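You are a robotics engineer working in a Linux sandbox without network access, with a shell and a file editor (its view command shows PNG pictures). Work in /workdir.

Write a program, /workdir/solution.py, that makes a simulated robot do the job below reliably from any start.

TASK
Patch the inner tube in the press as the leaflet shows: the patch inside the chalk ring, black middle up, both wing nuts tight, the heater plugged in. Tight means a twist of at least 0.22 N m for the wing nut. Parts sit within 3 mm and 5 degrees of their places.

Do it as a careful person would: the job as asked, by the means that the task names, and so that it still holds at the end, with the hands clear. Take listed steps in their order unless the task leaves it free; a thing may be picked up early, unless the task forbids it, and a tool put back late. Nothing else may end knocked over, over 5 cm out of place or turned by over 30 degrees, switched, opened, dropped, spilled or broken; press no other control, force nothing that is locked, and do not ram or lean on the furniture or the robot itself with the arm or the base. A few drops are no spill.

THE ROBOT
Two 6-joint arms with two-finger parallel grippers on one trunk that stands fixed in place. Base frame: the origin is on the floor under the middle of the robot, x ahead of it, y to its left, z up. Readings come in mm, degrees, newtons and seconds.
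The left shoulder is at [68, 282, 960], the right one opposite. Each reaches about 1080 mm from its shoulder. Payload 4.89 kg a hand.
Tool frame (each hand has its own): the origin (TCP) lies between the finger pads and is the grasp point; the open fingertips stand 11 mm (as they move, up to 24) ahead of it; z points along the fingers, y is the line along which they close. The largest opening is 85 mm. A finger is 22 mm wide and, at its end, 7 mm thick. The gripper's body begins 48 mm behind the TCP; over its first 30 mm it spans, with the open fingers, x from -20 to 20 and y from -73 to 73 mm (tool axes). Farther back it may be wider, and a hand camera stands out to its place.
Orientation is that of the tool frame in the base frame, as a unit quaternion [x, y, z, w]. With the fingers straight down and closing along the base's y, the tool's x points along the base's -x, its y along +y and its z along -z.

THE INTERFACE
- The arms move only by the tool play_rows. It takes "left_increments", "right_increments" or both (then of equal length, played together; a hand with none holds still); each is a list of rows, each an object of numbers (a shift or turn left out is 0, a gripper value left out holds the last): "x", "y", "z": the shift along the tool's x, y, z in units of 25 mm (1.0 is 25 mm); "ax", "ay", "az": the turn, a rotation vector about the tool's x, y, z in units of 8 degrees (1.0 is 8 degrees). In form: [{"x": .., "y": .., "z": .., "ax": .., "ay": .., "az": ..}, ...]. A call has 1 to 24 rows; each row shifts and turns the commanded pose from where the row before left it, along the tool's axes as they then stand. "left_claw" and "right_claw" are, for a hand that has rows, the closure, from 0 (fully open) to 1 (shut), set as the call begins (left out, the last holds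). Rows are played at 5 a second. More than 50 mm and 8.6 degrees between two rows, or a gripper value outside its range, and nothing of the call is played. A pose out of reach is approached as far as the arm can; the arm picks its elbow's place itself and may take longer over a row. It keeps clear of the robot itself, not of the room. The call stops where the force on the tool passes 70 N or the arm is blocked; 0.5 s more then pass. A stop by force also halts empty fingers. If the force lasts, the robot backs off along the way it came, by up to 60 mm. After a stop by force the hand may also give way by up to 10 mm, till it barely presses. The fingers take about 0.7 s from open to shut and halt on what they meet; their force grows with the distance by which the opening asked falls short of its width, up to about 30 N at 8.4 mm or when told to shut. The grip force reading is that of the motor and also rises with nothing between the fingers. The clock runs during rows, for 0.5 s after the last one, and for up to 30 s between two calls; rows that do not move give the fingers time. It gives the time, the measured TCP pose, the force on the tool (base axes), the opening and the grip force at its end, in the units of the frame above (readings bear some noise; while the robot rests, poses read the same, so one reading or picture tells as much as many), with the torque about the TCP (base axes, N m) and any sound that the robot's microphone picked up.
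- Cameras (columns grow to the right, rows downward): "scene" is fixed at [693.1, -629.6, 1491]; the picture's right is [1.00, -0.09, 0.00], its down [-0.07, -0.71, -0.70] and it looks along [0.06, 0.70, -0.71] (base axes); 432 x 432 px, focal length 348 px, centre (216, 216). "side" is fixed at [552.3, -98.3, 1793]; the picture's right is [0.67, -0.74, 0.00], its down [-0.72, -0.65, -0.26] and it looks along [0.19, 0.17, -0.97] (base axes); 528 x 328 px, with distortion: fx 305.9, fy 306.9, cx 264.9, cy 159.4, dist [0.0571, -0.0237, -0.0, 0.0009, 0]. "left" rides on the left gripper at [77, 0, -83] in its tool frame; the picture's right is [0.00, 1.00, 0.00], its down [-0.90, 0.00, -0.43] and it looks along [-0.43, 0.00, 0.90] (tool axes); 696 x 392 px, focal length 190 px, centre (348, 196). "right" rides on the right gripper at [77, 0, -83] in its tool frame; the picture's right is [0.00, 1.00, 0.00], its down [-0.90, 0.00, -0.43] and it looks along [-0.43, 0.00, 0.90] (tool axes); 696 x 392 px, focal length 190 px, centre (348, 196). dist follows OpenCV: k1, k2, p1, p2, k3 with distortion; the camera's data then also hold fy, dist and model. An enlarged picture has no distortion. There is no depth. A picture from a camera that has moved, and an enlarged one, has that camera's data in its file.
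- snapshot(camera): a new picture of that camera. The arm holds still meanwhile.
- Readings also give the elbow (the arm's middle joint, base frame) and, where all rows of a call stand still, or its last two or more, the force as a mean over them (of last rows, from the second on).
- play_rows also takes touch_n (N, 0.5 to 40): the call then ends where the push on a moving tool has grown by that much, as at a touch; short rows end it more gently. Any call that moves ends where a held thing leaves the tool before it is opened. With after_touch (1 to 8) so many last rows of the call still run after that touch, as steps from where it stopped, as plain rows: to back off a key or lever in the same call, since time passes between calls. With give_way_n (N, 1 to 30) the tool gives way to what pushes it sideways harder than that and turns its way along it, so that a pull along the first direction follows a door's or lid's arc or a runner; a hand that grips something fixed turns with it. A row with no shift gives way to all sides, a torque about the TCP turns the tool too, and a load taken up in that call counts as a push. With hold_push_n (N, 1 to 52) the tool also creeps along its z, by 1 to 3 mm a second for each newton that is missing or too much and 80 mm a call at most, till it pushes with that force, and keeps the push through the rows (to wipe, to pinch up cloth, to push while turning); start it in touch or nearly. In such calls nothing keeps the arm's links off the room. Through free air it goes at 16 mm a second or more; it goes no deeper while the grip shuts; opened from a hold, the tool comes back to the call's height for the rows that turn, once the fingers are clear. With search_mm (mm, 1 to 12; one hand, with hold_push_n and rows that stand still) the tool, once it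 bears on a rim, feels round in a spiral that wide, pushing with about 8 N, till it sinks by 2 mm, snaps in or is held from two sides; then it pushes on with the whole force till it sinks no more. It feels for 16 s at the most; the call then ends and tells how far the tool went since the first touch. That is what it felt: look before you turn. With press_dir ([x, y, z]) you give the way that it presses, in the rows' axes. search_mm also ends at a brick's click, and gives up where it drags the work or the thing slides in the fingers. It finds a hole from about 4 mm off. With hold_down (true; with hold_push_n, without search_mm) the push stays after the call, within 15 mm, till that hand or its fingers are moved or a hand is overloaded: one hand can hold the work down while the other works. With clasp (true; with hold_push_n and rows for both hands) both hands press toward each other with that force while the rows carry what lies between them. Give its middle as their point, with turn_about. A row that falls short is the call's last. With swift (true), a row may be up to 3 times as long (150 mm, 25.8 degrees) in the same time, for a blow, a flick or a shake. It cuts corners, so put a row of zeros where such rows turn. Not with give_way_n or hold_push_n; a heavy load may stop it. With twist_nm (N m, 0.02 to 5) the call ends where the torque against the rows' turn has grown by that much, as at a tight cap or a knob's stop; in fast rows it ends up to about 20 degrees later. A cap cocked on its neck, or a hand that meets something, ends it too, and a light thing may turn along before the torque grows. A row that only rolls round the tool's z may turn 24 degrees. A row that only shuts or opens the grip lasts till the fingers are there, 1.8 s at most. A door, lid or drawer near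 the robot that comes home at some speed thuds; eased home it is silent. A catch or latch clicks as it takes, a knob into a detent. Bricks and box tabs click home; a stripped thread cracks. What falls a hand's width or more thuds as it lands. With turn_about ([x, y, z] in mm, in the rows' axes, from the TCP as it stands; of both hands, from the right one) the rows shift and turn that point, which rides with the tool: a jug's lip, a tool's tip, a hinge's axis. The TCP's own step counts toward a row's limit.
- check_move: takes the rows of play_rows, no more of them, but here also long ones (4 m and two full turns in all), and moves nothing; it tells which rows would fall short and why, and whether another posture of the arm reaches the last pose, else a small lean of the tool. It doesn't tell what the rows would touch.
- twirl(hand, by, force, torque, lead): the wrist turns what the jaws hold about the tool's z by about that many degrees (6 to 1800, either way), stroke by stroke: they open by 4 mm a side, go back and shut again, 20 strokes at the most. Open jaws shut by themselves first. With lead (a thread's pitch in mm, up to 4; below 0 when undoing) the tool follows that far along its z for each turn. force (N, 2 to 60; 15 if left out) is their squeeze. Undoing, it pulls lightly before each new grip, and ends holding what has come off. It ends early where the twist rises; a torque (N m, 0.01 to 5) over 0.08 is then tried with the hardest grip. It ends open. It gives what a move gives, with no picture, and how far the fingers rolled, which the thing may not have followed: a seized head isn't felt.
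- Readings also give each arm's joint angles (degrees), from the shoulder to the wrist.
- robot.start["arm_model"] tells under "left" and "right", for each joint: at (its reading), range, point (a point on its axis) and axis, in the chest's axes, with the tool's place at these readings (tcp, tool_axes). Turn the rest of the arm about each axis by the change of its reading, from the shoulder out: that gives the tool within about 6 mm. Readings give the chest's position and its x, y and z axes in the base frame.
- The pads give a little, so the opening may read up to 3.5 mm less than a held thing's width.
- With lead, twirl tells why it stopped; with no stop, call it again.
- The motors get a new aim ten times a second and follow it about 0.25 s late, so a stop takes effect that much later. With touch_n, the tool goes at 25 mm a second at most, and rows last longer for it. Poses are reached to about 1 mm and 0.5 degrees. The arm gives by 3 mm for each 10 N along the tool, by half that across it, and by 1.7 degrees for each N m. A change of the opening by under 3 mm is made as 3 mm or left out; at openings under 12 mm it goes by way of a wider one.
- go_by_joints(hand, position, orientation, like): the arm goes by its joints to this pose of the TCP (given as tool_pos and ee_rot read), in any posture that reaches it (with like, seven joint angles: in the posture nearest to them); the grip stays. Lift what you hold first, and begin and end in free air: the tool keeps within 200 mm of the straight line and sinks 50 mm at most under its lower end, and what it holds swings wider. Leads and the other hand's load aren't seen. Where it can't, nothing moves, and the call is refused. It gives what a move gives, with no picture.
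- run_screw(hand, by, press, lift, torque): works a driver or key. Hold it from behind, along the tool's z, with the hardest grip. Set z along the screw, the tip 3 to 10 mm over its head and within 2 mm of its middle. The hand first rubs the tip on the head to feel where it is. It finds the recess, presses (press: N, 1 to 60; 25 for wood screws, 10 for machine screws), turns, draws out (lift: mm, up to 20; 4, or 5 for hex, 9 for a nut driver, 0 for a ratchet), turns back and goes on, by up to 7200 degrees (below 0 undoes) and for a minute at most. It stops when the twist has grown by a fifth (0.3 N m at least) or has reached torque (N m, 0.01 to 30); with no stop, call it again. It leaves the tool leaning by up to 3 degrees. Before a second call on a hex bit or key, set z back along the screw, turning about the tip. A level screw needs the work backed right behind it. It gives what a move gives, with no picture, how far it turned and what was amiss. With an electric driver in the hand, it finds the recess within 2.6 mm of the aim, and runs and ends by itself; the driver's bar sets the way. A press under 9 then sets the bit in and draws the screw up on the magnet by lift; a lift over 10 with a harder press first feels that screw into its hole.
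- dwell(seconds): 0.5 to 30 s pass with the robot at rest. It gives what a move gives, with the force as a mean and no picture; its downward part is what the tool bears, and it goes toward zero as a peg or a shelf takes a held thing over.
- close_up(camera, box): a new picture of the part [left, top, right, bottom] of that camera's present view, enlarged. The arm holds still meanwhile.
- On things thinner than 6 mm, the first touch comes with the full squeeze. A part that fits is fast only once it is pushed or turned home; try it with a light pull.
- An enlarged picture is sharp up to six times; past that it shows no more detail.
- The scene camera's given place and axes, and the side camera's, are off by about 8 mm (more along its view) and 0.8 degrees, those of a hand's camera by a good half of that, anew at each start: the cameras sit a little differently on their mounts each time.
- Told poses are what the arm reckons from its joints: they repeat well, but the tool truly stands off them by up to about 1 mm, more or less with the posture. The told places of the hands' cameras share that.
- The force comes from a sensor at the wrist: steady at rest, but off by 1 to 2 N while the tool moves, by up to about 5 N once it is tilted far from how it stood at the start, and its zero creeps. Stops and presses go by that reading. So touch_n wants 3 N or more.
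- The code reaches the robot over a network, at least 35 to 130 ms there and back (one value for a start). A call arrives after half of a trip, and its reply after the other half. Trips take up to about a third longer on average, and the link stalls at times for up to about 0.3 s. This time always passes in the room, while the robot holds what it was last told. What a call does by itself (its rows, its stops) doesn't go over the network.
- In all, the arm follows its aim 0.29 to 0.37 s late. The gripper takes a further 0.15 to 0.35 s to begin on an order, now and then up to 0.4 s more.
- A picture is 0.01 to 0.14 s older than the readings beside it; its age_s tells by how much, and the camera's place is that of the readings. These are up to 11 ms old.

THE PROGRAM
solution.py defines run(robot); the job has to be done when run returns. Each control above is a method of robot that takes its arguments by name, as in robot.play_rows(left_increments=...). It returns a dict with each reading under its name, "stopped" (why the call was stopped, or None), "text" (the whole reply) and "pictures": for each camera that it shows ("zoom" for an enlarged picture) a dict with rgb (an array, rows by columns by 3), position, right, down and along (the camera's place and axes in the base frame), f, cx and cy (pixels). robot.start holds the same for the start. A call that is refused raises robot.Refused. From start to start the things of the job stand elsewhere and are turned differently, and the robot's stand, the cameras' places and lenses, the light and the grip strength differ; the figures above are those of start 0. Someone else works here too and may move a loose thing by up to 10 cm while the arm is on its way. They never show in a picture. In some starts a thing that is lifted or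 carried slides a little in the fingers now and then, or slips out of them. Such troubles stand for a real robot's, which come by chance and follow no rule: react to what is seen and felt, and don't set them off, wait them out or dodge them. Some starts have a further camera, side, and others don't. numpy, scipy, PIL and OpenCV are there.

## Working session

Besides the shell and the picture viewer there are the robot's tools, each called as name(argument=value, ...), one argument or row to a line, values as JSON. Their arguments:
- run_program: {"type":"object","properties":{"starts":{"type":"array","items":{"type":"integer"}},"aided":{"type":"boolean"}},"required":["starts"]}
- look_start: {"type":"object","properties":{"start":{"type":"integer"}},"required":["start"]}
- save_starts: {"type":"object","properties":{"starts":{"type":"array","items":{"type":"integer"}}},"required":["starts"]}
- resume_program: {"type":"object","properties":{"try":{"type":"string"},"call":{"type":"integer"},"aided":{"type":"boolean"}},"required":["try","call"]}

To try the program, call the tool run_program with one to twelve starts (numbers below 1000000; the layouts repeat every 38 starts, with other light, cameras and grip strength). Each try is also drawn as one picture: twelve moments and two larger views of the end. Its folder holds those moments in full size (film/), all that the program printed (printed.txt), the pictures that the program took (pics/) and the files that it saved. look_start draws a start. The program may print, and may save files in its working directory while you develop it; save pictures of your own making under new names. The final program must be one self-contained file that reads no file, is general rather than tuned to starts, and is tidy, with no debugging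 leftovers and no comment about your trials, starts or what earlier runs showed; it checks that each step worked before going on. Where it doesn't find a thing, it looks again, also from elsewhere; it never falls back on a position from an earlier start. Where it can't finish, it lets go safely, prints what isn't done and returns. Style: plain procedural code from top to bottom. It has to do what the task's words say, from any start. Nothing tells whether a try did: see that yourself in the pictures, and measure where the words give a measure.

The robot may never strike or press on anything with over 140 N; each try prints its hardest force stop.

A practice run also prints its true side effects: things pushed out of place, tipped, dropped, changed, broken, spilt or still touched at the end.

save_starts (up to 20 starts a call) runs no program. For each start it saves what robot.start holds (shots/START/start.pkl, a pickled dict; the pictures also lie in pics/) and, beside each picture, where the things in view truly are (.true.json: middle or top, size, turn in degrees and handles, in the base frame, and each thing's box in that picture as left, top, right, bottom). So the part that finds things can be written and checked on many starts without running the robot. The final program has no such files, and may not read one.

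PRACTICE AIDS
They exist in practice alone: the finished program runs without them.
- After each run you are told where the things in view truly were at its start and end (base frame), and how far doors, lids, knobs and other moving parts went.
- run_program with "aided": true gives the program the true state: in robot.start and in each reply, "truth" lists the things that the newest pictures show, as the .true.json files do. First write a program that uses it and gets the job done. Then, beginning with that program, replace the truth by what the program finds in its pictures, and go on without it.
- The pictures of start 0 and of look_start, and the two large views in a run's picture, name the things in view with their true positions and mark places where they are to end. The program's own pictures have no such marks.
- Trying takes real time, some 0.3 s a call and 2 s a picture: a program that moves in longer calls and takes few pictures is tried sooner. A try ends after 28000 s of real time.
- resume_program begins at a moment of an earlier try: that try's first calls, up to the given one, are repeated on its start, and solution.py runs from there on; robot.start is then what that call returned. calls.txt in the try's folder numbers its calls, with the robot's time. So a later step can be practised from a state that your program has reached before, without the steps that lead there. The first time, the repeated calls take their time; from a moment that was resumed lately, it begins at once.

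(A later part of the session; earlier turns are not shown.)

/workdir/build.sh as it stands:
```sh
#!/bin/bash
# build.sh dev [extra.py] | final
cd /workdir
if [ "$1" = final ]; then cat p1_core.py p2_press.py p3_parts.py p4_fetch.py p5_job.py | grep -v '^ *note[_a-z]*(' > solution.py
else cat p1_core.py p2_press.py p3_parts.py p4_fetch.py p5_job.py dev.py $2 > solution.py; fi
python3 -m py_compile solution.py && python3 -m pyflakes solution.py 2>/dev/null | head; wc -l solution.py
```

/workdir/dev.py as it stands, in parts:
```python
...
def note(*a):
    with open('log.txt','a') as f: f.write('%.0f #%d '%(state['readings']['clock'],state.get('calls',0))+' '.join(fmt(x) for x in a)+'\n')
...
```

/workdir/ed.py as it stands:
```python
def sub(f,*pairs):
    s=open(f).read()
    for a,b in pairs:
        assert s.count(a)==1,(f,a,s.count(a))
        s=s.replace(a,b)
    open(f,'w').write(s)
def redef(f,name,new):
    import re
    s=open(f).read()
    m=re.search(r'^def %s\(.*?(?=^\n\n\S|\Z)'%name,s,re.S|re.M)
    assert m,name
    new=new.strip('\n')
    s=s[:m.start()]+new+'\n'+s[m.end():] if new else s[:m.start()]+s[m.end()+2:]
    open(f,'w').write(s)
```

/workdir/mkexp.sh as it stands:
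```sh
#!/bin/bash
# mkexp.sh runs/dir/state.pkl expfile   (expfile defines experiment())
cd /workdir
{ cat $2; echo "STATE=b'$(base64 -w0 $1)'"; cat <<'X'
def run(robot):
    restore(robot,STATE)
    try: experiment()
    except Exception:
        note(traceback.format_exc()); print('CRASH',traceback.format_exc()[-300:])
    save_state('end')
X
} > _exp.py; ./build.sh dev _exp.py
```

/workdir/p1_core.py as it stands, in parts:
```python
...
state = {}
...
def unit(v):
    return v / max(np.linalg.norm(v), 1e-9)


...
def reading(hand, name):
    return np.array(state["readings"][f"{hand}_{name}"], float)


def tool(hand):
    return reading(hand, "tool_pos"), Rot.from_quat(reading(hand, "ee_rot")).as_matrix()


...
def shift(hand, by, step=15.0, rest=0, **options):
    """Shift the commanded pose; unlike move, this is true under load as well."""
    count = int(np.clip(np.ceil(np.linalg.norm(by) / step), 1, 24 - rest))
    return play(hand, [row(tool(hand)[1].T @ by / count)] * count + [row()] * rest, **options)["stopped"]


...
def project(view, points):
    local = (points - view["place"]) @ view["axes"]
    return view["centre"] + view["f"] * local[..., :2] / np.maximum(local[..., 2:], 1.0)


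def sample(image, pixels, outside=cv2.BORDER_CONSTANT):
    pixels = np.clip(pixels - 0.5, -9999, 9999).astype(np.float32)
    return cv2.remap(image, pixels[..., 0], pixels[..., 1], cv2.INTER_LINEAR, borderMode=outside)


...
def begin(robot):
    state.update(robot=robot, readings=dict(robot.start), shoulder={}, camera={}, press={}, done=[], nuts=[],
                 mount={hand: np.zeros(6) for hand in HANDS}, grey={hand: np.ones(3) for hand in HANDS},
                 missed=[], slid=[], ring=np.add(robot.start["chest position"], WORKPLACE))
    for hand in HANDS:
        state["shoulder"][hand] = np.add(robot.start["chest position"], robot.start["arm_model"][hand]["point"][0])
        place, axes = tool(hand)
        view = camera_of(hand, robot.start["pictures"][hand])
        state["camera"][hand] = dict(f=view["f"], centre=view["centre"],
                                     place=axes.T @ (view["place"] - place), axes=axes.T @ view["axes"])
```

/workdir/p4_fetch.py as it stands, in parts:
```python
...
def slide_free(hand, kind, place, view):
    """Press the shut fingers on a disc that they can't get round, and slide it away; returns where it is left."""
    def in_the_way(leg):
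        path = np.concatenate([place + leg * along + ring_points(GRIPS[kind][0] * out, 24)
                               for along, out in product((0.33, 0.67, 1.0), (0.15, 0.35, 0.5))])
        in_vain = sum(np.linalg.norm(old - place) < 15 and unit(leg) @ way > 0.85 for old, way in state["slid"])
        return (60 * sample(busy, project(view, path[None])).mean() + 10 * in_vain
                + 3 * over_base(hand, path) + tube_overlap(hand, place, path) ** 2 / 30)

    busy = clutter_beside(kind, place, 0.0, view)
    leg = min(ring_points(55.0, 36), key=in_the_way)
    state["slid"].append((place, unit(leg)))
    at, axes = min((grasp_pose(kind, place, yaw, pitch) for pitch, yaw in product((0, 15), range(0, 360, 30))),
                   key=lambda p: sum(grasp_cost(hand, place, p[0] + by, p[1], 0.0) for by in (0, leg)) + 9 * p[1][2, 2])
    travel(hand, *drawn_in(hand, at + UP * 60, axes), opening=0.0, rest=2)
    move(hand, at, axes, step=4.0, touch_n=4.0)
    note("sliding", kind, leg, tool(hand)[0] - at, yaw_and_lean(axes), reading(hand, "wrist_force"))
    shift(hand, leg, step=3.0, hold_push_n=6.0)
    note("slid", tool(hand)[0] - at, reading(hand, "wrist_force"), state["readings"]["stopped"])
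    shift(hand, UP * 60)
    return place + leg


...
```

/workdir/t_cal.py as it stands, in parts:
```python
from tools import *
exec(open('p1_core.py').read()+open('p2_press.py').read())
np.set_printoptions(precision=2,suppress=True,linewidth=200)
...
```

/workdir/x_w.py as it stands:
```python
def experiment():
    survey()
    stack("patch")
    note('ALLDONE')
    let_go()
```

```bash
cd /workdir && grep -v "likely\|where" runs/085_start182/log.txt | cut -c1-160 | head -100
```

```text
104 #58 inspect right ((0.48 stray patch [783.0 28.9 753.9] -114.50) (0.40 patch [786.9 29.0 740.0] 2.67))
106 #60 stray ([783.6 29.8 747.7] -93.42 37.58)
113 #62 stopped touch [783.9 30.2 772.4] [0.40 0.50 1.00]
114 #63 stray gripped 310 0 5.98 [-1.02 -0.88 5.4] 38.10
121 #66 stopped touch [784.0 30.0 779.8] [1.00 0.60 1.00]
121 #66 sliding patch [9.6 54.2 0.00] [0.38 0.22 18.5] (-30.00 [0.00 0.00]) [1.00 0.60 1.00]
126 #67 slid [8.6 53.3 2.15] [-0.70 -3.2 4.9] None
130 #70 inspect right ((0.48 stray patch [783.8 33.2 760.0] -129.00) (0.38 patch [788.9 28.9 740.0] -1.15))
132 #72 stray ([787.1 31.5 746.0] -94.66 35.10)
138 #74 stopped touch [787.8 31.9 799.2] [-0.20 0.30 0.40]
139 #75 stray gripped 300 0 10.10 [0.61 0.42 31.8] 37.10
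147 #78 stopped touch [786.5 31.3 779.5] [1.70 1.10 1.20]
147 #78 sliding patch [0.00 55.0 0.00] [-0.59 -0.18 18.2] (-30.00 [0.00 0.00]) [1.70 1.10 1.20]
151 #79 slid [1.01 53.7 2.35] [0.30 -4.0 6.0] None
155 #82 inspect right ((0.48 stray patch [783.4 33.6 760.8] -130.12) (0.38 patch [788.6 29.7 740.0] -2.30))
158 #84 stray ([787.3 32.0 745.1] -95.38 35.62)
164 #86 stopped touch [787.2 32.0 775.1] [0.20 0.20 1.00]
165 #87 stray gripped 320 0 11.53 [-0.17 -0.60 10.9] 37.70
172 #90 stopped touch [787.4 31.8 778.9] [0.60 0.90 1.80]
172 #90 sliding patch [0.00 55.0 0.00] [0.13 -0.20 17.6] (-30.00 [0.00 0.00]) [0.60 0.90 1.80]
177 #91 slid [0.93 54.0 2.55] [-0.60 -3.1 5.0] None
181 #94 inspect right ((0.48 stray patch [786.1 35.4 760.8] -130.11) (0.39 patch [791.1 31.5 740.0] -3.91))
184 #96 stray ([790.6 33.8 744.6] -95.58 36.10)
189 #98 stopped touch [790.2 34.2 797.0] [-0.40 -0.10 -0.20]
190 #99 stray gripped 310 0 10.26 [-0.29 0.25 31.2] 37.10
203 #103 stopped touch [794.6 31.6 780.3] [0.40 0.40 2.20]
203 #103 sliding patch [-35.4 42.1 0.00] [0.45 -0.19 17.0] (150.00 [-13.0 7.5]) [0.40 0.40 2.20]
208 #104 slid [-36.8 43.4 6.7] [1.50 -1.20 4.0] None
216 #108 inspect right ((0.48 stray patch [782.3 36.0 766.3] -125.81) (0.32 patch [785.5 36.8 760.0] -1.16))
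219 #110 stray ([790.4 33.8 745.1] -95.20 35.99)
224 #112 stopped touch [790.6 33.7 775.6] [-0.10 0.30 0.80]
226 #113 stray gripped 330 0 12.24 [0.53 -0.47 11.0] 37.70
238 #117 stopped touch [794.0 31.3 780.3] [-0.30 0.30 1.70]
238 #117 sliding patch [-35.4 42.1 0.00] [0.08 -0.41 17.0] (150.00 [-13.0 7.5]) [-0.30 0.30 1.70]
243 #118 slid [-37.6 43.5 4.5] [1.10 -0.40 2.20] None
251 #122 inspect right ((0.48 stray patch [782.3 36.4 766.0] -125.65) (0.31 patch [792.9 32.1 740.0] -4.24))
254 #124 stray ([790.3 34.3 744.5] -95.85 36.13)
259 #126 stopped touch [790.1 34.0 800.7] [-0.10 0.50 0.20]
260 #127 stray gripped 290 0 11.41 [-0.07 -0.37 35.0] 37.10
274 #131 stopped touch [794.2 32.0 780.0] [0.10 0.00 1.60]
274 #131 sliding patch [-35.4 42.1 0.00] [0.37 -0.22 16.7] (150.00 [-13.0 7.5]) [0.10 0.00 1.60]
278 #132 slid [-37.4 44.0 2.36] [1.50 -0.90 2.30] None
287 #136 inspect right ((0.48 stray patch [782.1 36.4 766.1] -125.63) (0.32 patch [785.3 37.2 760.0] -1.13))
289 #138 stray ([790.4 34.4 745.3] -94.56 36.07)
295 #140 stopped touch [791.2 34.9 775.6] [0.10 0.70 0.90]
296 #141 stray gripped 340 0 12.00 [0.88 0.27 10.7] 37.70
303 #144 stopped touch [790.4 34.5 778.2] [0.30 0.50 1.40]
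303 #144 sliding patch [0.00 55.0 0.00] [-0.02 0.07 16.9] (-30.00 [0.00 0.00]) [0.30 0.50 1.40]
308 #145 slid [1.08 53.7 2.35] [0.10 -4.1 6.4] None
312 #148 inspect right ((0.48 stray patch [785.2 36.8 757.8] -132.89) (0.38 patch [789.2 33.4 740.0] -6.62))
314 #150 stray ([788.5 35.8 743.9] -94.97 36.34)
320 #152 stopped touch [788.5 35.8 798.6] [0.20 0.30 0.80]
321 #153 stray gripped 300 0 11.93 [0.14 -0.01 33.6] 36.70
335 #157 stopped touch [792.6 34.2 778.9] [0.70 0.20 1.80]
335 #157 sliding patch [-54.2 9.6 0.00] [0.58 0.44 15.6] (150.00 [-13.0 7.5]) [0.70 0.20 1.80]
339 #158 slid [-55.8 11.3 5.0] [1.80 -1.50 3.9] None
348 #162 inspect right ((0.48 stray patch [779.5 38.7 763.0] -117.61) (0.30 patch [791.1 39.0 740.0] -0.02))
350 #164 stray ([788.1 39.2 743.3] -97.23 37.15)
356 #166 stopped touch [788.3 39.4 800.3] [0.10 0.20 0.90]
357 #167 stray gripped 280 0 9.07 [0.25 0.22 35.7] 36.70
366 #170 stopped touch [788.3 39.5 776.6] [0.20 0.70 1.50]
366 #170 sliding patch [-54.2 9.6 0.00] [0.25 0.32 15.3] (-30.00 [0.00 0.00]) [0.20 0.70 1.50]
370 #171 slid [-52.4 9.7 2.65] [4.5 -0.10 6.2] None
374 #174 inspect right ((0.53 patch [785.5 44.5 740.0] 6.98) (0.48 stray patch [788.2 44.0 736.4] -104.30))
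374 #174 grasp patch ((8.83 270 0 47.17 0) (9.25 270 0 54.17 0) (10.02 285 0 54.20 0))
379 #176 hover patch 0.59 [785.4 45.1 740.0] [-0.11 0.69 -0.00] 3.49
390 #183 reached [-5.8 2.95 2.85] [-12.3 0.00 0.00] [-6.6 2.40 5.3]
391 #184 gripped patch 37.70 [1.50] [-3.1 2.65 3.6] [2.20 3.0 5.2]
398 #188 inspect right ((0.51 patch [784.8 44.6 740.0] 7.02) (0.48 stray patch [786.4 44.5 736.9] -85.24))
398 #188 grasp patch ((8.04 285 0 54.20 0) (9.04 285 0 47.20 0) (10.00 105 -15 54.20 0))
403 #190 hover patch 0.59 [784.6 44.4 740.0] [-0.22 -0.22 -0.00] 0.49
413 #196 reached [-0.61 2.41 2.75] [-15.2 0.00 0.00] [-4.7 4.1 5.7]
414 #197 gripped patch 36.40 [2.50] [-0.01 0.01 2.55] [-2.50 -0.70 6.1]
422 #201 inspect right ((0.51 patch [788.8 45.7 740.0] 7.33) (0.48 stray patch [790.3 45.6 737.4] -160.29))
422 #201 grasp patch ((13.10 270 0 47.17 0) (13.61 270 0 54.17 0) (14.81 285 0 54.20 0))
424 #203 stray ([789.8 46.6 735.4] 158.39 39.99)
430 #205 stopped touch [790.4 46.4 772.6] [0.80 0.10 1.10]
431 #206 stray gripped 340 0 0.77 [0.60 -0.63 17.9] 37.70
438 #209 stopped touch [789.2 46.9 766.6] [0.70 -0.10 0.90]
438 #209 sliding patch [0.00 55.0 0.00] [-0.60 0.27 5.3] (-30.00 [0.00 0.00]) [0.70 -0.10 0.90]
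443 #210 slid [-0.20 54.4 5.2] [1.60 -3.5 6.1] None
447 #213 inspect right ((0.51 patch [788.4 93.5 740.0] 8.11) (0.48 stray patch [790.1 93.3 736.5] -90.54))
447 #213 grasp patch ((0.42 0 0 54.17 0) (0.47 345 0 54.20 0) (0.52 330 0 54.17 0))
450 #215 hover patch 0.59 [788.1 93.3 740.0] [-0.28 -0.15 -0.00] 4.16
457 #220 reached [-0.45 -0.62 -0.65] [-0.00 0.00 0.00] [0.60 0.30 0.50]
458 #221 gripped patch 40.10 [8.2] [-0.55 0.08 1.15] [-0.10 0.60 3.1]
461 #223 held patch 0.59 40.10 [0.48 0.18 -0.37] [-0.06 -0.33 -0.00]
465 #228   truth patch [0.18 -0.85 0.55] yaw -112.00 tilt 179
469 #230 stopped touch [838.9 -65.7 802.3] [0.20 0.00 1.70]
469 #230 lowered patch [-0.04 -0.45 -0.47] -0.47 [0.20 0.00 1.70]
472 #233 placed patch (0.59 0.59) [-0.62 -0.32 -0.00]
472 #234   stack  
474 #237 hover patch 0.59 [838.9 -65.5 780.0] [-0.30 -0.02 -0.00] 2.97
480 #242 reached [0.20 -0.60 -0.15] [-0.00 0.00 0.00] [0.40 0.30 0.70]
482 #243 gripped patch 40.10 [8.4] [0.50 -0.80 1.15] [1.10 -1.10 2.60]
502 #255 stopped touch [683.5 -264.5 766.9] [1.30 -1.30 2.00]
511 #259 inspect right ((0.87 patch [683.3 -256.6 740.0] 6.83) (0.82 patch [677.3 -255.5 760.0] 19.32))
511 #259 grasp patch ((0.37 0 0 54.17 0) (0.39 345 0 54.20 0) (0.42 15 0 54.20 0))
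514 #261 hover patch 1.00 [683.4 -256.5 740.0] [0.03 0.12 -0.00] 6.46
521 #266 reached [0.33 0.03 0.45] [-0.00 -0.00 0.00] [0.60 0.20 0.90]
```

View /workdir/runs/085_start182/film.png

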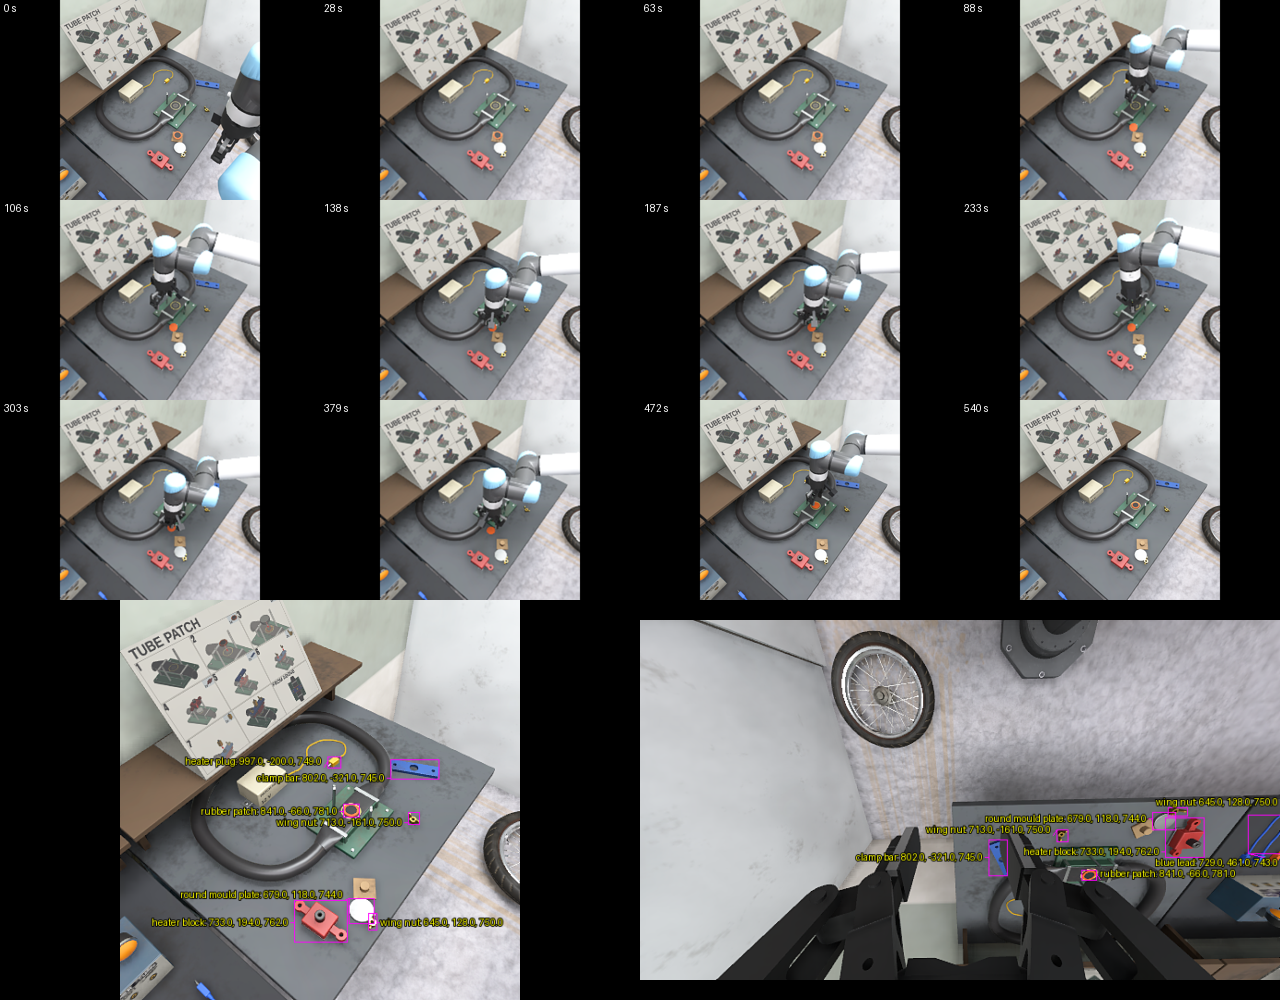

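```bash
cd /workdir && python3 - <<'E'
from ed import sub
sub('p4_fetch.py',
("""        in_vain = sum(np.linalg.norm(old - place) < 15 and unit(leg) @ way > 0.85 for old, way in state["slid"])
        return (60 * sample(busy, project(view, path[None])).mean() + 10 * in_vain
""","""        return (60 * sample(busy, project(view, path[None])).mean()
"""),
("""    state["slid"].append((place, unit(leg)))
""",""),
("""    shift(hand, leg, step=3.0, hold_push_n=6.0)
""","""    shift(hand, leg * 0.3, step=0.7, hold_push_n=6.0)
    note("slid", tool(hand)[0] - at, reading(hand, "wrist_force"), state["readings"]["stopped"])
    shift(hand, leg * 0.7, step=3.0, hold_push_n=6.0)
"""))
sub('p1_core.py',("missed=[], slid=[], ","missed=[], "))
E
grep -n "def shift" -A8 p1_core.py; grep -n "def follow" -A16 p1_core.py; grep -n "def rows_through" -A20 p1_core.py; bash mkexp.sh runs/084_start182/state_50.pkl x_w.py
```

```text
176:def shift(hand, by, step=15.0, rest=0, **options):
177-    """Shift the commanded pose; unlike move, this is true under load as well."""
178-    count = int(np.clip(np.ceil(np.linalg.norm(by) / step), 1, 24 - rest))
179-    return play(hand, [row(tool(hand)[1].T @ by / count)] * count + [row()] * rest, **options)["stopped"]
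180-
181-
182-def grip(hand, opening):
183-    play(hand, [row()], opening)
184-    return width(hand)
151:def follow(hand, poses, opening=None, step=45.0, rest=0, **options):
152-    """Move through the poses; returns why the arm stopped early, or None."""
153-    rows = rows_through(hand, poses, step) + [row()] * rest
154-    for first in range(0, len(rows), 24):
155-        stopped = play(hand, rows[first:first + 24], opening, **options)["stopped"]
156-        if stopped:
157-            note("stopped", "touch" if "changed by as much" in stopped else stopped[:90], tool(hand)[0], reading(hand, "wrist_force"))
158-            return stopped
159-    return None
160-
161-
162-def move(hand, place, axes=None, **options):
163-    return follow(hand, [(place, tool(hand)[1] if axes is None else axes)], **options)
164-
165-
166-def settle(hand, place, axes, **options):
167-    """Go to a pose in free air and take out what error is left."""
130:def rows_through(hand, poses, step=45.0, swing=8.0):
131-    """Rows from the present pose through the given ones, turning the way the wrist's range allows."""
132-    def describe(place, axes):
133-        roll = wrist_roll(hand, place, axes)
134-        return np.r_[place, arm_plane(hand, place, axes)[0] + roll, yaw_and_lean(axes)[1]]
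135-
136-    place, axes = tool(hand)
137-    start, rows = describe(place, axes), []
138-    for pose in poses:
139-        change = describe(*pose) - start
140-        count = int(max(1, np.ceil(np.linalg.norm(change[:3]) / step),
141-                        np.ceil((abs(change[3]) + np.linalg.norm(change[4:])) / swing)))
142-        for k in range(1, count + 1):
143-            at = start + change * k / count
144-            next_axes = attitude(at[3], at[4:])
145-            rows.append(row(axes.T @ (at[:3] - place), Rot.from_matrix(axes.T @ next_axes).as_rotvec(degrees=True)))
146-            place, axes = at[:3], next_axes
147-        start = start + change
148-    return rows
149-
150-
1634 solution.py
```

resume_program(
  try="084_start182",
  call=55,
  aided=true,
)

```text
start 182: the program ran to its end; ended at 439 s after 177 calls; force stops 0; side effects: none; picture: runs/086_start182/film.png
truly, at the start (base frame, mm): rubber patch middle [741.0, 56.0, 761.0], turned -62.0 degrees; round mould plate middle [701.0, 93.0, 744.0], turned 140.0 degrees; heater block middle [733.0, 194.0, 762.0], turned 92.0 degrees; clamp bar middle [802.0, -321.0, 745.0], turned 114.0 degrees; wing nut middle [713.0, -161.0, 750.0], turned 164.0 degrees; wing nut middle [669.0, 111.0, 750.0], turned -95.0 degrees; heater plug middle [997.0, -200.0, 749.0], turned 83.0 degrees; patch rest middle [741.0, 56.0, 750.0], turned -62.0 degrees
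truly, at the end (base frame, mm): rubber patch middle [839.0, -65.0, 781.0], turned -69.0 degrees; round mould plate middle [698.0, 97.0, 744.0], turned 140.0 degrees; heater block middle [733.0, 194.0, 762.0], turned 92.0 degrees; clamp bar middle [802.0, -321.0, 745.0], turned 114.0 degrees; wing nut middle [713.0, -161.0, 750.0], turned 164.0 degrees; wing nut middle [667.0, 113.0, 750.0], turned -94.0 degrees; heater plug middle [997.0, -200.0, 749.0], turned 83.0 degrees; blue lead middle [729.0, 461.0, 743.0]; orange lead middle [729.0, 559.0, 743.0]
```

```bash
cd /workdir && grep -v "likely\|where" runs/086_start182/log.txt | cut -c1-160 | head -70; ls runs/086_start182/pics | head -8
```

```text
104 #58 inspect right ((0.48 stray patch [783.3 29.0 753.4] -115.05) (0.36 patch [786.3 28.9 740.0] -0.44))
106 #60 stray ([783.7 29.9 746.3] -93.98 37.77)
113 #62 stopped touch [783.6 30.0 772.6] [0.10 -0.10 1.00]
114 #63 stray gripped 310 0 5.80 [-1.10 -0.96 6.6] 38.10
121 #66 stopped touch [783.9 30.2 779.7] [0.50 0.10 1.30]
121 #66 sliding patch [9.6 54.2 0.00] [0.20 0.34 18.4] (-30.00 [0.00 0.00]) [0.50 0.10 1.30]
127 #67 slid [2.50 14.8 10.5] [-0.60 -0.40 4.0] None
130 #68 slid [9.5 52.1 2.55] [-0.40 -3.8 6.6] None
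134 #71 inspect right ((0.48 stray patch [782.3 32.2 759.9] -126.95) (0.39 patch [786.2 28.8 740.0] 1.79))
137 #73 stray ([785.3 30.7 745.9] -94.33 34.98)
142 #75 stopped touch [785.6 30.8 798.5] [-0.50 0.40 0.60]
144 #76 stray gripped 300 0 10.60 [0.30 0.06 31.3] 37.10
151 #79 stopped touch [785.5 30.8 779.3] [0.00 0.80 1.70]
151 #79 sliding patch [9.6 54.2 0.00] [0.20 0.06 18.0] (-30.00 [0.00 0.00]) [0.00 0.80 1.70]
156 #80 slid [2.80 14.7 10.7] [-1.00 -0.60 4.4] None
160 #81 slid [9.7 51.6 2.55] [-0.80 -3.9 6.6] None
164 #84 inspect right ((0.48 stray patch [783.7 33.7 758.9] -130.26) (0.41 patch [787.4 30.4 740.0] -1.33))
166 #86 stray ([786.6 32.2 745.5] -93.64 35.47)
173 #88 stopped touch [786.2 32.5 775.0] [0.10 -0.30 1.20]
174 #89 stray gripped 320 0 11.28 [-0.61 -0.27 10.6] 38.10
181 #92 stopped touch [786.3 32.0 778.9] [0.60 0.80 1.80]
181 #92 sliding patch [0.00 55.0 0.00] [-0.31 -0.17 17.6] (-30.00 [0.00 0.00]) [0.60 0.80 1.80]
186 #93 slid [1.09 15.7 10.2] [1.20 -1.40 4.6] None
190 #94 slid [1.39 53.9 2.35] [-0.40 -4.1 6.1] None
194 #97 inspect right ((0.48 stray patch [784.2 36.1 760.3] -130.48) (0.41 patch [789.0 32.5 740.0] -10.29))
196 #99 stray ([788.0 34.8 745.4] -96.44 36.11)
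202 #101 stopped touch [787.4 34.9 799.8] [-0.10 0.30 0.50]
203 #102 stray gripped 290 0 10.15 [-0.57 0.15 33.1] 37.10
211 #105 stopped touch [788.5 35.0 778.4] [1.00 0.60 -0.10]
211 #105 sliding patch [0.00 55.0 0.00] [0.53 0.25 17.1] (-30.00 [0.00 0.00]) [1.00 0.60 -0.10]
217 #106 slid [2.13 15.9 9.4] [1.10 -0.70 3.5] None
220 #107 slid [1.63 53.5 2.45] [-0.10 -4.5 6.4] None
224 #110 inspect right ((0.48 stray patch [784.4 39.5 759.0] -140.55) (0.34 patch [789.8 37.0 740.0] -6.46))
226 #112 stray ([787.9 38.2 746.1] -113.70 35.01)
233 #114 stopped touch [788.0 38.8 800.1] [0.10 0.20 0.70]
234 #115 stray gripped 100 0 14.75 [0.08 0.62 32.6] 37.10
244 #118 stopped touch [787.4 38.5 777.8] [-0.20 -0.10 0.60]
244 #118 sliding patch [0.00 55.0 0.00] [-0.52 0.32 16.5] (-30.00 [0.00 0.00]) [-0.20 -0.10 0.60]
250 #119 slid [1.18 16.0 9.0] [0.50 -1.30 3.6] None
253 #120 slid [0.98 54.1 2.45] [0.20 -3.7 6.3] None
257 #123 inspect right ((0.48 stray patch [784.1 43.4 755.4] -143.96) (0.37 patch [788.2 41.0 740.0] -9.19))
259 #125 stray ([786.8 42.5 744.4] -116.09 36.67)
265 #127 stopped touch [785.9 43.1 775.7] [0.00 -0.20 0.70]
266 #128 stray gripped 350 0 9.45 [-0.87 0.59 10.0] 37.10
274 #131 stopped touch [787.2 42.4 775.0] [0.20 -0.60 0.00]
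274 #131 sliding patch [0.00 55.0 0.00] [0.43 -0.11 13.7] (-30.00 [0.00 0.00]) [0.20 -0.60 0.00]
279 #132 slid [1.93 14.5 9.2] [0.10 -2.10 5.7] None
282 #133 slid [2.13 54.0 2.45] [-0.50 -4.3 7.6] None
287 #136 inspect right ((0.48 stray patch [784.7 57.7 739.9] 144.74) (0.41 patch [784.6 57.6 740.0] -5.28))
289 #138 stray ([784.1 59.3 740.1] 164.56 39.39)
295 #140 stopped touch [783.7 60.2 766.8] [0.20 0.50 0.30]
296 #141 stray gripped 350 0 0.13 [-0.35 0.24 5.4] 37.10
304 #144 stopped touch [783.8 59.0 772.0] [0.00 0.50 0.70]
304 #144 sliding patch [9.6 54.2 0.00] [-0.35 -0.26 10.7] (-30.00 [0.00 0.00]) [0.00 0.50 0.70]
309 #145 slid [2.85 14.6 9.8] [0.00 -1.70 4.8] None
312 #146 slid [10.4 52.2 9.4] [0.90 -1.80 5.0] None
317 #149 inspect right ((0.48 stray patch [782.8 100.9 742.7] -57.91) (0.46 patch [783.1 100.6 740.0] -12.37))
319 #151 stray ([783.3 101.5 741.2] 135.26 38.99)
326 #153 stopped touch [782.8 102.4 760.8] [0.00 0.70 1.10]
327 #154 stray gripped 320 0 0.24 [-0.35 0.63 -0.22] 39.10
339 #157 stopped touch [683.7 -243.6 762.4] [-0.10 0.10 1.10]
345 #161 inspect right ((0.50 patch [683.7 -242.8 740.0] 8.30) (0.48 stray patch [685.7 -242.8 735.4] -51.89))
345 #161 grasp patch ((0.37 0 0 54.17 0) (0.39 345 0 54.20 0) (0.43 15 0 54.20 0))
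348 #163 hover patch 0.59 [683.3 -242.8 740.0] [-0.46 -0.04 -0.00] 3.51
355 #168 reached [0.43 -0.20 -0.95] [-0.00 -0.00 0.00] [0.50 0.70 0.40]
356 #169 gripped patch 38.80 [5.3] [0.53 -0.40 1.15] [-0.90 -0.30 5.4]
361 #171 held patch 0.59 38.80 [0.28 0.24 -0.74] [-0.15 -0.12 0.01]
365 #175   truth patch [0.18 -0.85 0.55] yaw 153.00 tilt 180
368 #177 stopped touch [839.9 -65.4 802.7] [0.30 0.10 1.60]
368 #177 lowered patch [-0.16 0.07 -0.44] -0.74 [0.30 0.10 1.60]
070_scene.json
070_scene.png
072_zoom.json
072_zoom.png
076_zoom.json
076_zoom.png
080_zoom.json
080_zoom.png
```

```bash
cd /workdir && ./build.sh final && cp solution.py final_v9.py && mkdir -p old/v9 && cp p?_*.py old/v9/ && grep -n "note\|truth\|open(\|import " solution.py; awk 'length>120' solution.py; python3 - <<'E'
import ast,re
src=open('/workdir/solution.py').read()
t=ast.parse(src)
names=[]
for n in t.body:
    if isinstance(n,(ast.FunctionDef,ast.ClassDef)): names.append(n.name)
    elif isinstance(n,ast.Assign):
        for x in n.targets:
            names+= [e.id for e in ast.walk(x) if isinstance(e,ast.Name)]
for n in names:
    if len(re.findall(r'\b'+n+r'\b',src))<2: print('unused',n)
for f in ast.walk(t):
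    if isinstance(f,ast.FunctionDef):
        st={e.id for e in ast.walk(f) if isinstance(e,ast.Name) and isinstance(e.ctx,ast.Store)}|{a.arg for a in f.args.args}
        ld={e.id for e in ast.walk(f) if isinstance(e,ast.Name) and isinstance(e.ctx,ast.Load)}
        if st-ld-{'_'}: print(f.name,st-ld-{'_'})
E
```

```text
1516 solution.py
5:from itertools import product
7:import cv2
8:import numpy as np
9:from scipy.optimize import least_squares
10:from scipy.spatial.transform import Rotation as Rot
```

run_program(
  starts=[208,209,210,211,212,213,214,215,216,217,218,219],
)

```text
start 208: the program ran to its end; ended at 911 s after 507 calls; force stops 0; side effects: none; picture: runs/087_start208/film.png
truly, at the start (base frame, mm): rubber patch middle [785.0, -13.0, 761.0], turned -111.0 degrees; round mould plate middle [911.0, 73.0, 744.0], turned 43.0 degrees; heater block middle [808.0, 182.0, 762.0], turned -93.0 degrees; clamp bar middle [952.0, -469.0, 745.0], turned -101.0 degrees; wing nut middle [748.0, -307.0, 750.0], turned 177.0 degrees; wing nut middle [745.0, -181.0, 750.0], turned -97.0 degrees; heater plug middle [1005.0, -309.0, 749.0], turned 87.0 degrees; patch rest middle [785.0, -13.0, 750.0], turned -111.0 degrees
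truly, at the end (base frame, mm): rubber patch middle [890.0, -164.0, 781.0], turned -131.0 degrees; round mould plate middle [890.0, -165.0, 787.0], turned 20.0 degrees; heater block middle [891.0, -165.0, 813.0], turned -90.0 degrees; clamp bar middle [890.0, -164.0, 822.0], turned -90.0 degrees; wing nut middle [944.0, -165.0, 837.0], turned 136.0 degrees; wing nut middle [836.0, -165.0, 837.0], turned 116.0 degrees; heater plug middle [891.0, -165.0, 848.0], turned 0.0 degrees

start 209: the program ran to its end; ended at 750 s after 437 calls; force stops 0; side effects: none; picture: runs/087_start209/film.png
truly, at the start (base frame, mm): rubber patch middle [696.0, 18.0, 761.0], turned -81.0 degrees; round mould plate middle [630.0, -128.0, 744.0], turned 136.0 degrees; heater block middle [720.0, 168.0, 762.0], turned 110.0 degrees; clamp bar middle [716.0, -457.0, 745.0], turned 84.0 degrees; wing nut middle [703.0, -344.0, 750.0], turned -30.0 degrees; wing nut middle [660.0, -285.0, 750.0], turned -54.0 degrees; heater plug middle [899.0, -240.0, 749.0], turned 96.0 degrees; patch rest middle [696.0, 18.0, 750.0], turned -81.0 degrees; blue lead middle [679.0, 361.0, 743.0]; blue plug middle [776.0, 338.0, 746.0], turned -90.0 degrees; blue plug middle [776.0, 384.0, 746.0], turned -90.0 degrees; orange lead middle [679.0, 459.0, 743.0]
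truly, at the end (base frame, mm): rubber patch middle [790.0, -165.0, 781.0], turned -103.0 degrees; round mould plate middle [791.0, -165.0, 787.0], turned 110.0 degrees; heater block middle [790.0, -165.0, 813.0], turned 90.0 degrees; clamp bar middle [790.0, -165.0, 822.0], turned 90.0 degrees; wing nut middle [736.0, -165.0, 837.0], turned -12.0 degrees; wing nut middle [844.0, -165.0, 837.0], turned -21.0 degrees; heater plug middle [790.0, -165.0, 849.0], turned 0.0 degrees; orange lead middle [679.0, 459.0, 743.0]; blue lead middle [679.0, 361.0, 743.0]; orange plug middle [776.0, 436.0, 746.0], turned -90.0 degrees; orange plug middle [776.0, 482.0, 746.0], turned -90.0 degrees

start 210: the program ran to its end; ended at 891 s after 490 calls; force stops 0; side effects: none; picture: runs/087_start210/film.png
truly, at the start (base frame, mm): rubber patch middle [587.0, 115.0, 761.0], turned -58.0 degrees; round mould plate middle [684.0, 71.0, 744.0], turned 0.0 degrees; heater block middle [660.0, 243.0, 762.0], turned -126.0 degrees; clamp bar middle [605.0, -115.0, 745.0], turned -27.0 degrees; wing nut middle [853.0, -267.0, 748.0], turned 32.0 degrees; wing nut middle [574.0, -319.0, 750.0], turned 70.0 degrees; heater plug middle [858.0, -195.0, 749.0], turned 87.0 degrees; patch rest middle [587.0, 115.0, 750.0], turned -58.0 degrees; heater lead middle [931.0, -201.0, 744.0]
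truly, at the end (base frame, mm): rubber patch middle [740.0, -65.0, 781.0], turned -97.0 degrees; round mould plate middle [741.0, -65.0, 787.0], turned 8.0 degrees; heater block middle [740.0, -65.0, 813.0], turned -90.0 degrees; clamp bar middle [740.0, -65.0, 822.0], turned -90.0 degrees; wing nut middle [686.0, -65.0, 837.0], turned 164.0 degrees; wing nut middle [794.0, -65.0, 837.0], turned -21.0 degrees; heater plug middle [740.0, -66.0, 848.0], turned 0.0 degrees; blue lead middle [629.0, 461.0, 743.0]; orange lead middle [629.0, 559.0, 743.0]; blue plug middle [726.0, 438.0, 746.0], turned -90.0 degrees; blue plug middle [726.0, 484.0, 746.0], turned -90.0 degrees; orange plug middle [726.0, 536.0, 746.0], turned -90.0 degrees; orange plug middle [726.0, 582.0, 746.0], turned -90.0 degrees

start 211: the program ran to its end; ended at 764 s after 419 calls; force stops 0; side effects: none; picture: runs/087_start211/film.png
truly, at the start (base frame, mm): rubber patch middle [685.0, 132.0, 761.0], turned -73.0 degrees; round mould plate middle [735.0, 271.0, 744.0], turned -43.0 degrees; heater block middle [656.0, 404.0, 762.0], turned 24.0 degrees; clamp bar middle [793.0, -265.0, 745.0], turned 85.0 degrees; wing nut middle [707.0, -3.0, 750.0], turned -170.0 degrees; wing nut middle [691.0, -149.0, 750.0], turned -92.0 degrees; heater plug middle [999.0, -81.0, 749.0], turned 86.0 degrees; blue lead middle [729.0, 561.0, 743.0]; blue plug middle [826.0, 538.0, 746.0], turned -90.0 degrees; orange lead middle [729.0, 659.0, 743.0]; blue plug middle [826.0, 584.0, 746.0], turned -90.0 degrees; orange plug middle [826.0, 636.0, 746.0], turned -90.0 degrees; orange plug middle [826.0, 682.0, 746.0], turned -90.0 degrees
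truly, at the end (base frame, mm): rubber patch middle [840.0, 35.0, 781.0], turned -111.0 degrees; round mould plate middle [841.0, 35.0, 787.0], turned -38.0 degrees; heater block middle [840.0, 35.0, 813.0], turned 90.0 degrees; clamp bar middle [840.0, 35.0, 822.0], turned 90.0 degrees; wing nut middle [786.0, 35.0, 837.0], turned 154.0 degrees; wing nut middle [894.0, 35.0, 837.0], turned -11.0 degrees; heater plug middle [840.0, 35.0, 848.0], turned 0.0 degrees; blue lead middle [729.0, 561.0, 743.0]

start 212: the program ran to its end; ended at 833 s after 527 calls; force stops 0; side effects: none; picture: runs/087_start212/film.png
truly, at the start (base frame, mm): rubber patch middle [529.0, -54.0, 761.0], turned -111.0 degrees; round mould plate middle [658.0, 186.0, 744.0], turned -154.0 degrees; heater block middle [626.0, 61.0, 762.0], turned -178.0 degrees; clamp bar middle [589.0, -402.0, 745.0], turned -98.0 degrees; wing nut middle [568.0, -203.0, 750.0], turned 9.0 degrees; wing nut middle [562.0, -156.0, 750.0], turned 92.0 degrees; heater plug middle [836.0, -228.0, 749.0], turned 80.0 degrees; patch rest middle [529.0, -54.0, 750.0], turned -111.0 degrees; blue plug middle [676.0, 388.0, 746.0], turned -90.0 degrees; blue lead middle [579.0, 411.0, 743.0]
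truly, at the end (base frame, mm): rubber patch middle [688.0, -114.0, 781.0], turned -131.0 degrees; round mould plate middle [690.0, -115.0, 787.0], turned -172.0 degrees; heater block middle [690.0, -115.0, 813.0], turned 90.0 degrees; clamp bar middle [690.0, -115.0, 822.0], turned -90.0 degrees; wing nut middle [636.0, -115.0, 837.0], turned -33.0 degrees; wing nut middle [744.0, -115.0, 837.0], turned -31.0 degrees; heater plug middle [690.0, -115.0, 848.0], turned -1.0 degrees; blue lead middle [579.0, 411.0, 743.0]; orange lead middle [579.0, 509.0, 743.0]; blue plug middle [676.0, 434.0, 746.0], turned -90.0 degrees; orange plug middle [676.0, 486.0, 746.0], turned -90.0 degrees; blue plug middle [676.0, 388.0, 746.0], turned -90.0 degrees; orange plug middle [676.0, 532.0, 746.0], turned -90.0 degrees; purple plug middle [676.0, 584.0, 746.0], turned -90.0 degrees

start 213: the program ran to its end; ended at 1103 s after 571 calls; force stops 0; side effects: none; picture: runs/087_start213/film.png
truly, at the start (base frame, mm): rubber patch middle [663.0, 135.0, 761.0], turned -94.0 degrees; round mould plate middle [629.0, 0.0, 744.0], turned -140.0 degrees; heater block middle [701.0, 261.0, 762.0], turned 169.0 degrees; clamp bar middle [784.0, -217.0, 745.0], turned 164.0 degrees; wing nut middle [621.0, -141.0, 750.0], turned 29.0 degrees; wing nut middle [651.0, -75.0, 750.0], turned -19.0 degrees; heater plug middle [945.0, -96.0, 749.0], turned 81.0 degrees; patch rest middle [663.0, 135.0, 750.0], turned -94.0 degrees; blue plug middle [776.0, 488.0, 746.0], turned -90.0 degrees; blue lead middle [679.0, 511.0, 743.0]; blue plug middle [776.0, 534.0, 746.0], turned -90.0 degrees; orange plug middle [776.0, 586.0, 746.0], turned -90.0 degrees
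truly, at the end (base frame, mm): rubber patch middle [790.0, -15.0, 781.0], turned -130.0 degrees; round mould plate middle [791.0, -15.0, 787.0], turned -166.0 degrees; heater block middle [790.0, -15.0, 813.0], turned 89.0 degrees; clamp bar middle [790.0, -14.0, 822.0], turned 90.0 degrees; wing nut middle [844.0, -15.0, 837.0], turned -26.0 degrees; wing nut middle [736.0, -15.0, 837.0], turned -7.0 degrees; heater plug middle [790.0, -15.0, 848.0], turned 0.0 degrees; blue lead middle [679.0, 511.0, 743.0]; orange lead middle [679.0, 609.0, 743.0]; blue plug middle [776.0, 488.0, 746.0], turned -90.0 degrees

start 214: the program ran to its end; ended at 979 s after 504 calls; force stops 0; side effects: none; picture: runs/087_start214/film.png
truly, at the start (base frame, mm): rubber patch middle [602.0, 184.0, 761.0], turned -115.0 degrees; round mould plate middle [691.0, -131.0, 744.0], turned 161.0 degrees; heater block middle [678.0, 373.0, 762.0], turned 164.0 degrees; clamp bar middle [633.0, -232.0, 745.0], turned -60.0 degrees; wing nut middle [571.0, 89.0, 750.0], turned -113.0 degrees; wing nut middle [539.0, -18.0, 750.0], turned -111.0 degrees; heater plug middle [862.0, -115.0, 749.0], turned 97.0 degrees; patch rest middle [602.0, 184.0, 750.0], turned -115.0 degrees; blue lead middle [629.0, 561.0, 743.0]
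truly, at the end (base frame, mm): rubber patch middle [740.0, 36.0, 781.0], turned -153.0 degrees; round mould plate middle [740.0, 35.0, 787.0], turned 149.0 degrees; heater block middle [741.0, 35.0, 813.0], turned 90.0 degrees; clamp bar middle [633.0, -1.0, 754.0], turned 67.0 degrees; wing nut middle [571.0, 89.0, 750.0], turned -113.0 degrees; wing nut middle [539.0, -18.0, 750.0], turned -111.0 degrees; heater plug middle [862.0, -115.0, 749.0], turned 97.0 degrees; blue lead middle [629.0, 561.0, 743.0]; orange lead middle [629.0, 659.0, 743.0]; blue plug middle [726.0, 538.0, 746.0], turned -90.0 degrees; blue plug middle [726.0, 584.0, 746.0], turned -90.0 degrees; patch rest middle [602.0, 184.0, 750.0], turned -115.0 degrees
Stopped because the bar could not be picked up. Not done: bar, wing nuts, plug

start 215: the program ran to its end; ended at 770 s after 449 calls; force stops 0; side effects: none; picture: runs/087_start215/film.png
truly, at the start (base frame, mm): rubber patch middle [565.0, 199.0, 761.0], turned -87.0 degrees; round mould plate middle [693.0, 258.0, 744.0], turned 62.0 degrees; heater block middle [667.0, 432.0, 762.0], turned -91.0 degrees; clamp bar middle [606.0, -113.0, 745.0], turned -7.0 degrees; wing nut middle [625.0, 41.0, 750.0], turned -90.0 degrees; wing nut middle [612.0, -273.0, 750.0], turned -16.0 degrees; heater plug middle [862.0, -117.0, 749.0], turned 93.0 degrees; blue plug middle [726.0, 538.0, 746.0], turned -90.0 degrees; blue lead middle [629.0, 561.0, 743.0]; blue plug middle [726.0, 584.0, 746.0], turned -90.0 degrees; orange plug middle [726.0, 636.0, 746.0], turned -90.0 degrees; patch rest middle [565.0, 199.0, 750.0], turned -87.0 degrees; orange lead middle [629.0, 659.0, 743.0]; orange plug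 middle [726.0, 682.0, 746.0], turned -90.0 degrees
truly, at the end (base frame, mm): rubber patch middle [740.0, 35.0, 781.0], turned -123.0 degrees; round mould plate middle [740.0, 35.0, 787.0], turned 66.0 degrees; heater block middle [741.0, 35.0, 813.0], turned -90.0 degrees; clamp bar middle [741.0, 35.0, 822.0], turned -90.0 degrees; wing nut middle [686.0, 35.0, 837.0], turned 166.0 degrees; wing nut middle [794.0, 35.0, 837.0], turned -23.0 degrees; heater plug middle [740.0, 35.0, 848.0], turned 0.0 degrees; blue lead middle [629.0, 561.0, 743.0]; orange lead middle [629.0, 659.0, 743.0]; blue plug middle [726.0, 538.0, 746.0], turned -90.0 degrees; patch rest middle [565.0, 199.0, 750.0], turned -87.0 degrees; blue plug middle [726.0, 584.0, 746.0], turned -90.0 degrees

start 216: the program ran to its end; ended at 1001 s after 567 calls; force stops 0; side effects: none; picture: runs/087_start216/film.png
truly, at the start (base frame, mm): rubber patch middle [700.0, 17.0, 761.0], turned -61.0 degrees; round mould plate middle [664.0, -264.0, 744.0], turned -61.0 degrees; heater block middle [775.0, 228.0, 762.0], turned 47.0 degrees; clamp bar middle [727.0, -338.0, 745.0], turned -91.0 degrees; wing nut middle [667.0, -398.0, 750.0], turned 121.0 degrees; wing nut middle [641.0, -63.0, 750.0], turned -136.0 degrees; heater plug middle [915.0, -247.0, 749.0], turned 83.0 degrees; blue lead middle [679.0, 361.0, 743.0]; patch rest middle [700.0, 17.0, 750.0], turned -61.0 degrees; blue plug middle [776.0, 338.0, 746.0], turned -90.0 degrees; blue plug middle [776.0, 384.0, 746.0], turned -90.0 degrees; orange lead middle [679.0, 459.0, 743.0]; orange plug middle [776.0, 436.0, 746.0], turned -90.0 degrees
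truly, at the end (base frame, mm): rubber patch middle [790.0, -164.0, 781.0], turned -81.0 degrees; round mould plate middle [791.0, -165.0, 787.0], turned -69.0 degrees; heater block middle [790.0, -164.0, 813.0], turned 90.0 degrees; clamp bar middle [790.0, -164.0, 822.0], turned -90.0 degrees; wing nut middle [844.0, -165.0, 837.0], turned 154.0 degrees; wing nut middle [736.0, -165.0, 837.0], turned 167.0 degrees; heater plug middle [790.0, -165.0, 849.0], turned -1.0 degrees; orange lead middle [679.0, 459.0, 743.0]; blue lead middle [679.0, 361.0, 743.0]; orange plug middle [776.0, 436.0, 746.0], turned -90.0 degrees; orange plug middle [776.0, 482.0, 746.0], turned -90.0 degrees

start 217: the program ran to its end; ended at 705 s after 435 calls; force stops 0; side effects: none; picture: runs/087_start217/film.png
truly, at the start (base frame, mm): rubber patch middle [655.0, 101.0, 761.0], turned -65.0 degrees; round mould plate middle [613.0, -55.0, 744.0], turned -23.0 degrees; heater block middle [624.0, 322.0, 762.0], turned 37.0 degrees; clamp bar middle [685.0, -374.0, 745.0], turned -89.0 degrees; wing nut middle [612.0, -201.0, 750.0], turned -34.0 degrees; wing nut middle [669.0, -274.0, 750.0], turned 71.0 degrees; heater plug middle [885.0, -194.0, 749.0], turned 91.0 degrees; patch rest middle [655.0, 101.0, 750.0], turned -65.0 degrees; blue lead middle [629.0, 461.0, 743.0]
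truly, at the end (base frame, mm): rubber patch middle [740.0, -65.0, 781.0], turned -101.0 degrees; round mould plate middle [741.0, -65.0, 787.0], turned -46.0 degrees; heater block middle [740.0, -65.0, 813.0], turned 90.0 degrees; clamp bar middle [740.0, -65.0, 822.0], turned -90.0 degrees; wing nut middle [794.0, -65.0, 837.0], turned -22.0 degrees; wing nut middle [686.0, -65.0, 837.0], turned -8.0 degrees; heater plug middle [740.0, -65.0, 848.0], turned 0.0 degrees; blue lead middle [629.0, 461.0, 743.0]; orange lead middle [629.0, 559.0, 743.0]; blue plug middle [726.0, 438.0, 746.0], turned -90.0 degrees; blue plug middle [726.0, 484.0, 746.0], turned -90.0 degrees; orange plug middle [726.0, 536.0, 746.0], turned -90.0 degrees; orange plug middle [726.0, 582.0, 746.0], turned -90.0 degrees

start 218: the program ran to its end; ended at 771 s after 487 calls; force stops 1, the hardest at 70 N; side effects: none; picture: runs/087_start218/film.png
truly, at the start (base frame, mm): rubber patch middle [538.0, 110.0, 761.0], turned -87.0 degrees; round mould plate middle [587.0, -30.0, 744.0], turned -20.0 degrees; heater block middle [567.0, 292.0, 762.0], turned -45.0 degrees; clamp bar middle [703.0, -272.0, 745.0], turned 19.0 degrees; wing nut middle [618.0, -151.0, 750.0], turned 5.0 degrees; wing nut middle [639.0, -101.0, 750.0], turned -95.0 degrees; heater plug middle [833.0, -61.0, 749.0], turned 84.0 degrees; patch rest middle [538.0, 110.0, 750.0], turned -87.0 degrees
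truly, at the end (base frame, mm): rubber patch middle [690.0, 34.0, 781.0], turned -130.0 degrees; round mould plate middle [691.0, 35.0, 787.0], turned -43.0 degrees; heater block middle [691.0, 35.0, 813.0], turned -91.0 degrees; clamp bar middle [690.0, 35.0, 822.0], turned 90.0 degrees; wing nut middle [744.0, 35.0, 837.0], turned -25.0 degrees; wing nut middle [636.0, 35.0, 837.0], turned 161.0 degrees; heater plug middle [690.0, 35.0, 848.0], turned -1.0 degrees; blue lead middle [579.0, 561.0, 743.0]; blue plug middle [676.0, 538.0, 746.0], turned -90.0 degrees; orange lead middle [579.0, 659.0, 743.0]; blue plug middle [676.0, 584.0, 746.0], turned -90.0 degrees; orange plug middle [676.0, 636.0, 746.0], turned -90.0 degrees

start 219: the program ran to its end; ended at 896 s after 508 calls; force stops 0; side effects: none; picture: runs/087_start219/film.png
truly, at the start (base frame, mm): rubber patch middle [726.0, 66.0, 761.0], turned -95.0 degrees; round mould plate middle [791.0, 162.0, 744.0], turned -158.0 degrees; heater block middle [806.0, 289.0, 762.0], turned -10.0 degrees; clamp bar middle [896.0, -359.0, 745.0], turned -176.0 degrees; wing nut middle [689.0, -408.0, 750.0], turned -135.0 degrees; wing nut middle [722.0, -52.0, 750.0], turned 125.0 degrees; heater plug middle [980.0, -188.0, 749.0], turned 82.0 degrees; patch rest middle [726.0, 66.0, 750.0], turned -95.0 degrees; blue lead middle [729.0, 461.0, 743.0]; blue plug middle [826.0, 438.0, 746.0], turned -90.0 degrees; blue plug middle [826.0, 484.0, 746.0], turned -90.0 degrees
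truly, at the end (base frame, mm): rubber patch middle [839.0, -65.0, 781.0], turned -116.0 degrees; round mould plate middle [839.0, -65.0, 787.0], turned -155.0 degrees; heater block middle [840.0, -65.0, 813.0], turned -91.0 degrees; clamp bar middle [840.0, -65.0, 822.0], turned -90.0 degrees; wing nut middle [786.0, -65.0, 837.0], turned 152.0 degrees; wing nut middle [894.0, -65.0, 837.0], turned 102.0 degrees; heater plug middle [840.0, -65.0, 848.0], turned 0.0 degrees; blue lead middle [729.0, 461.0, 743.0]; orange lead middle [729.0, 559.0, 743.0]
```

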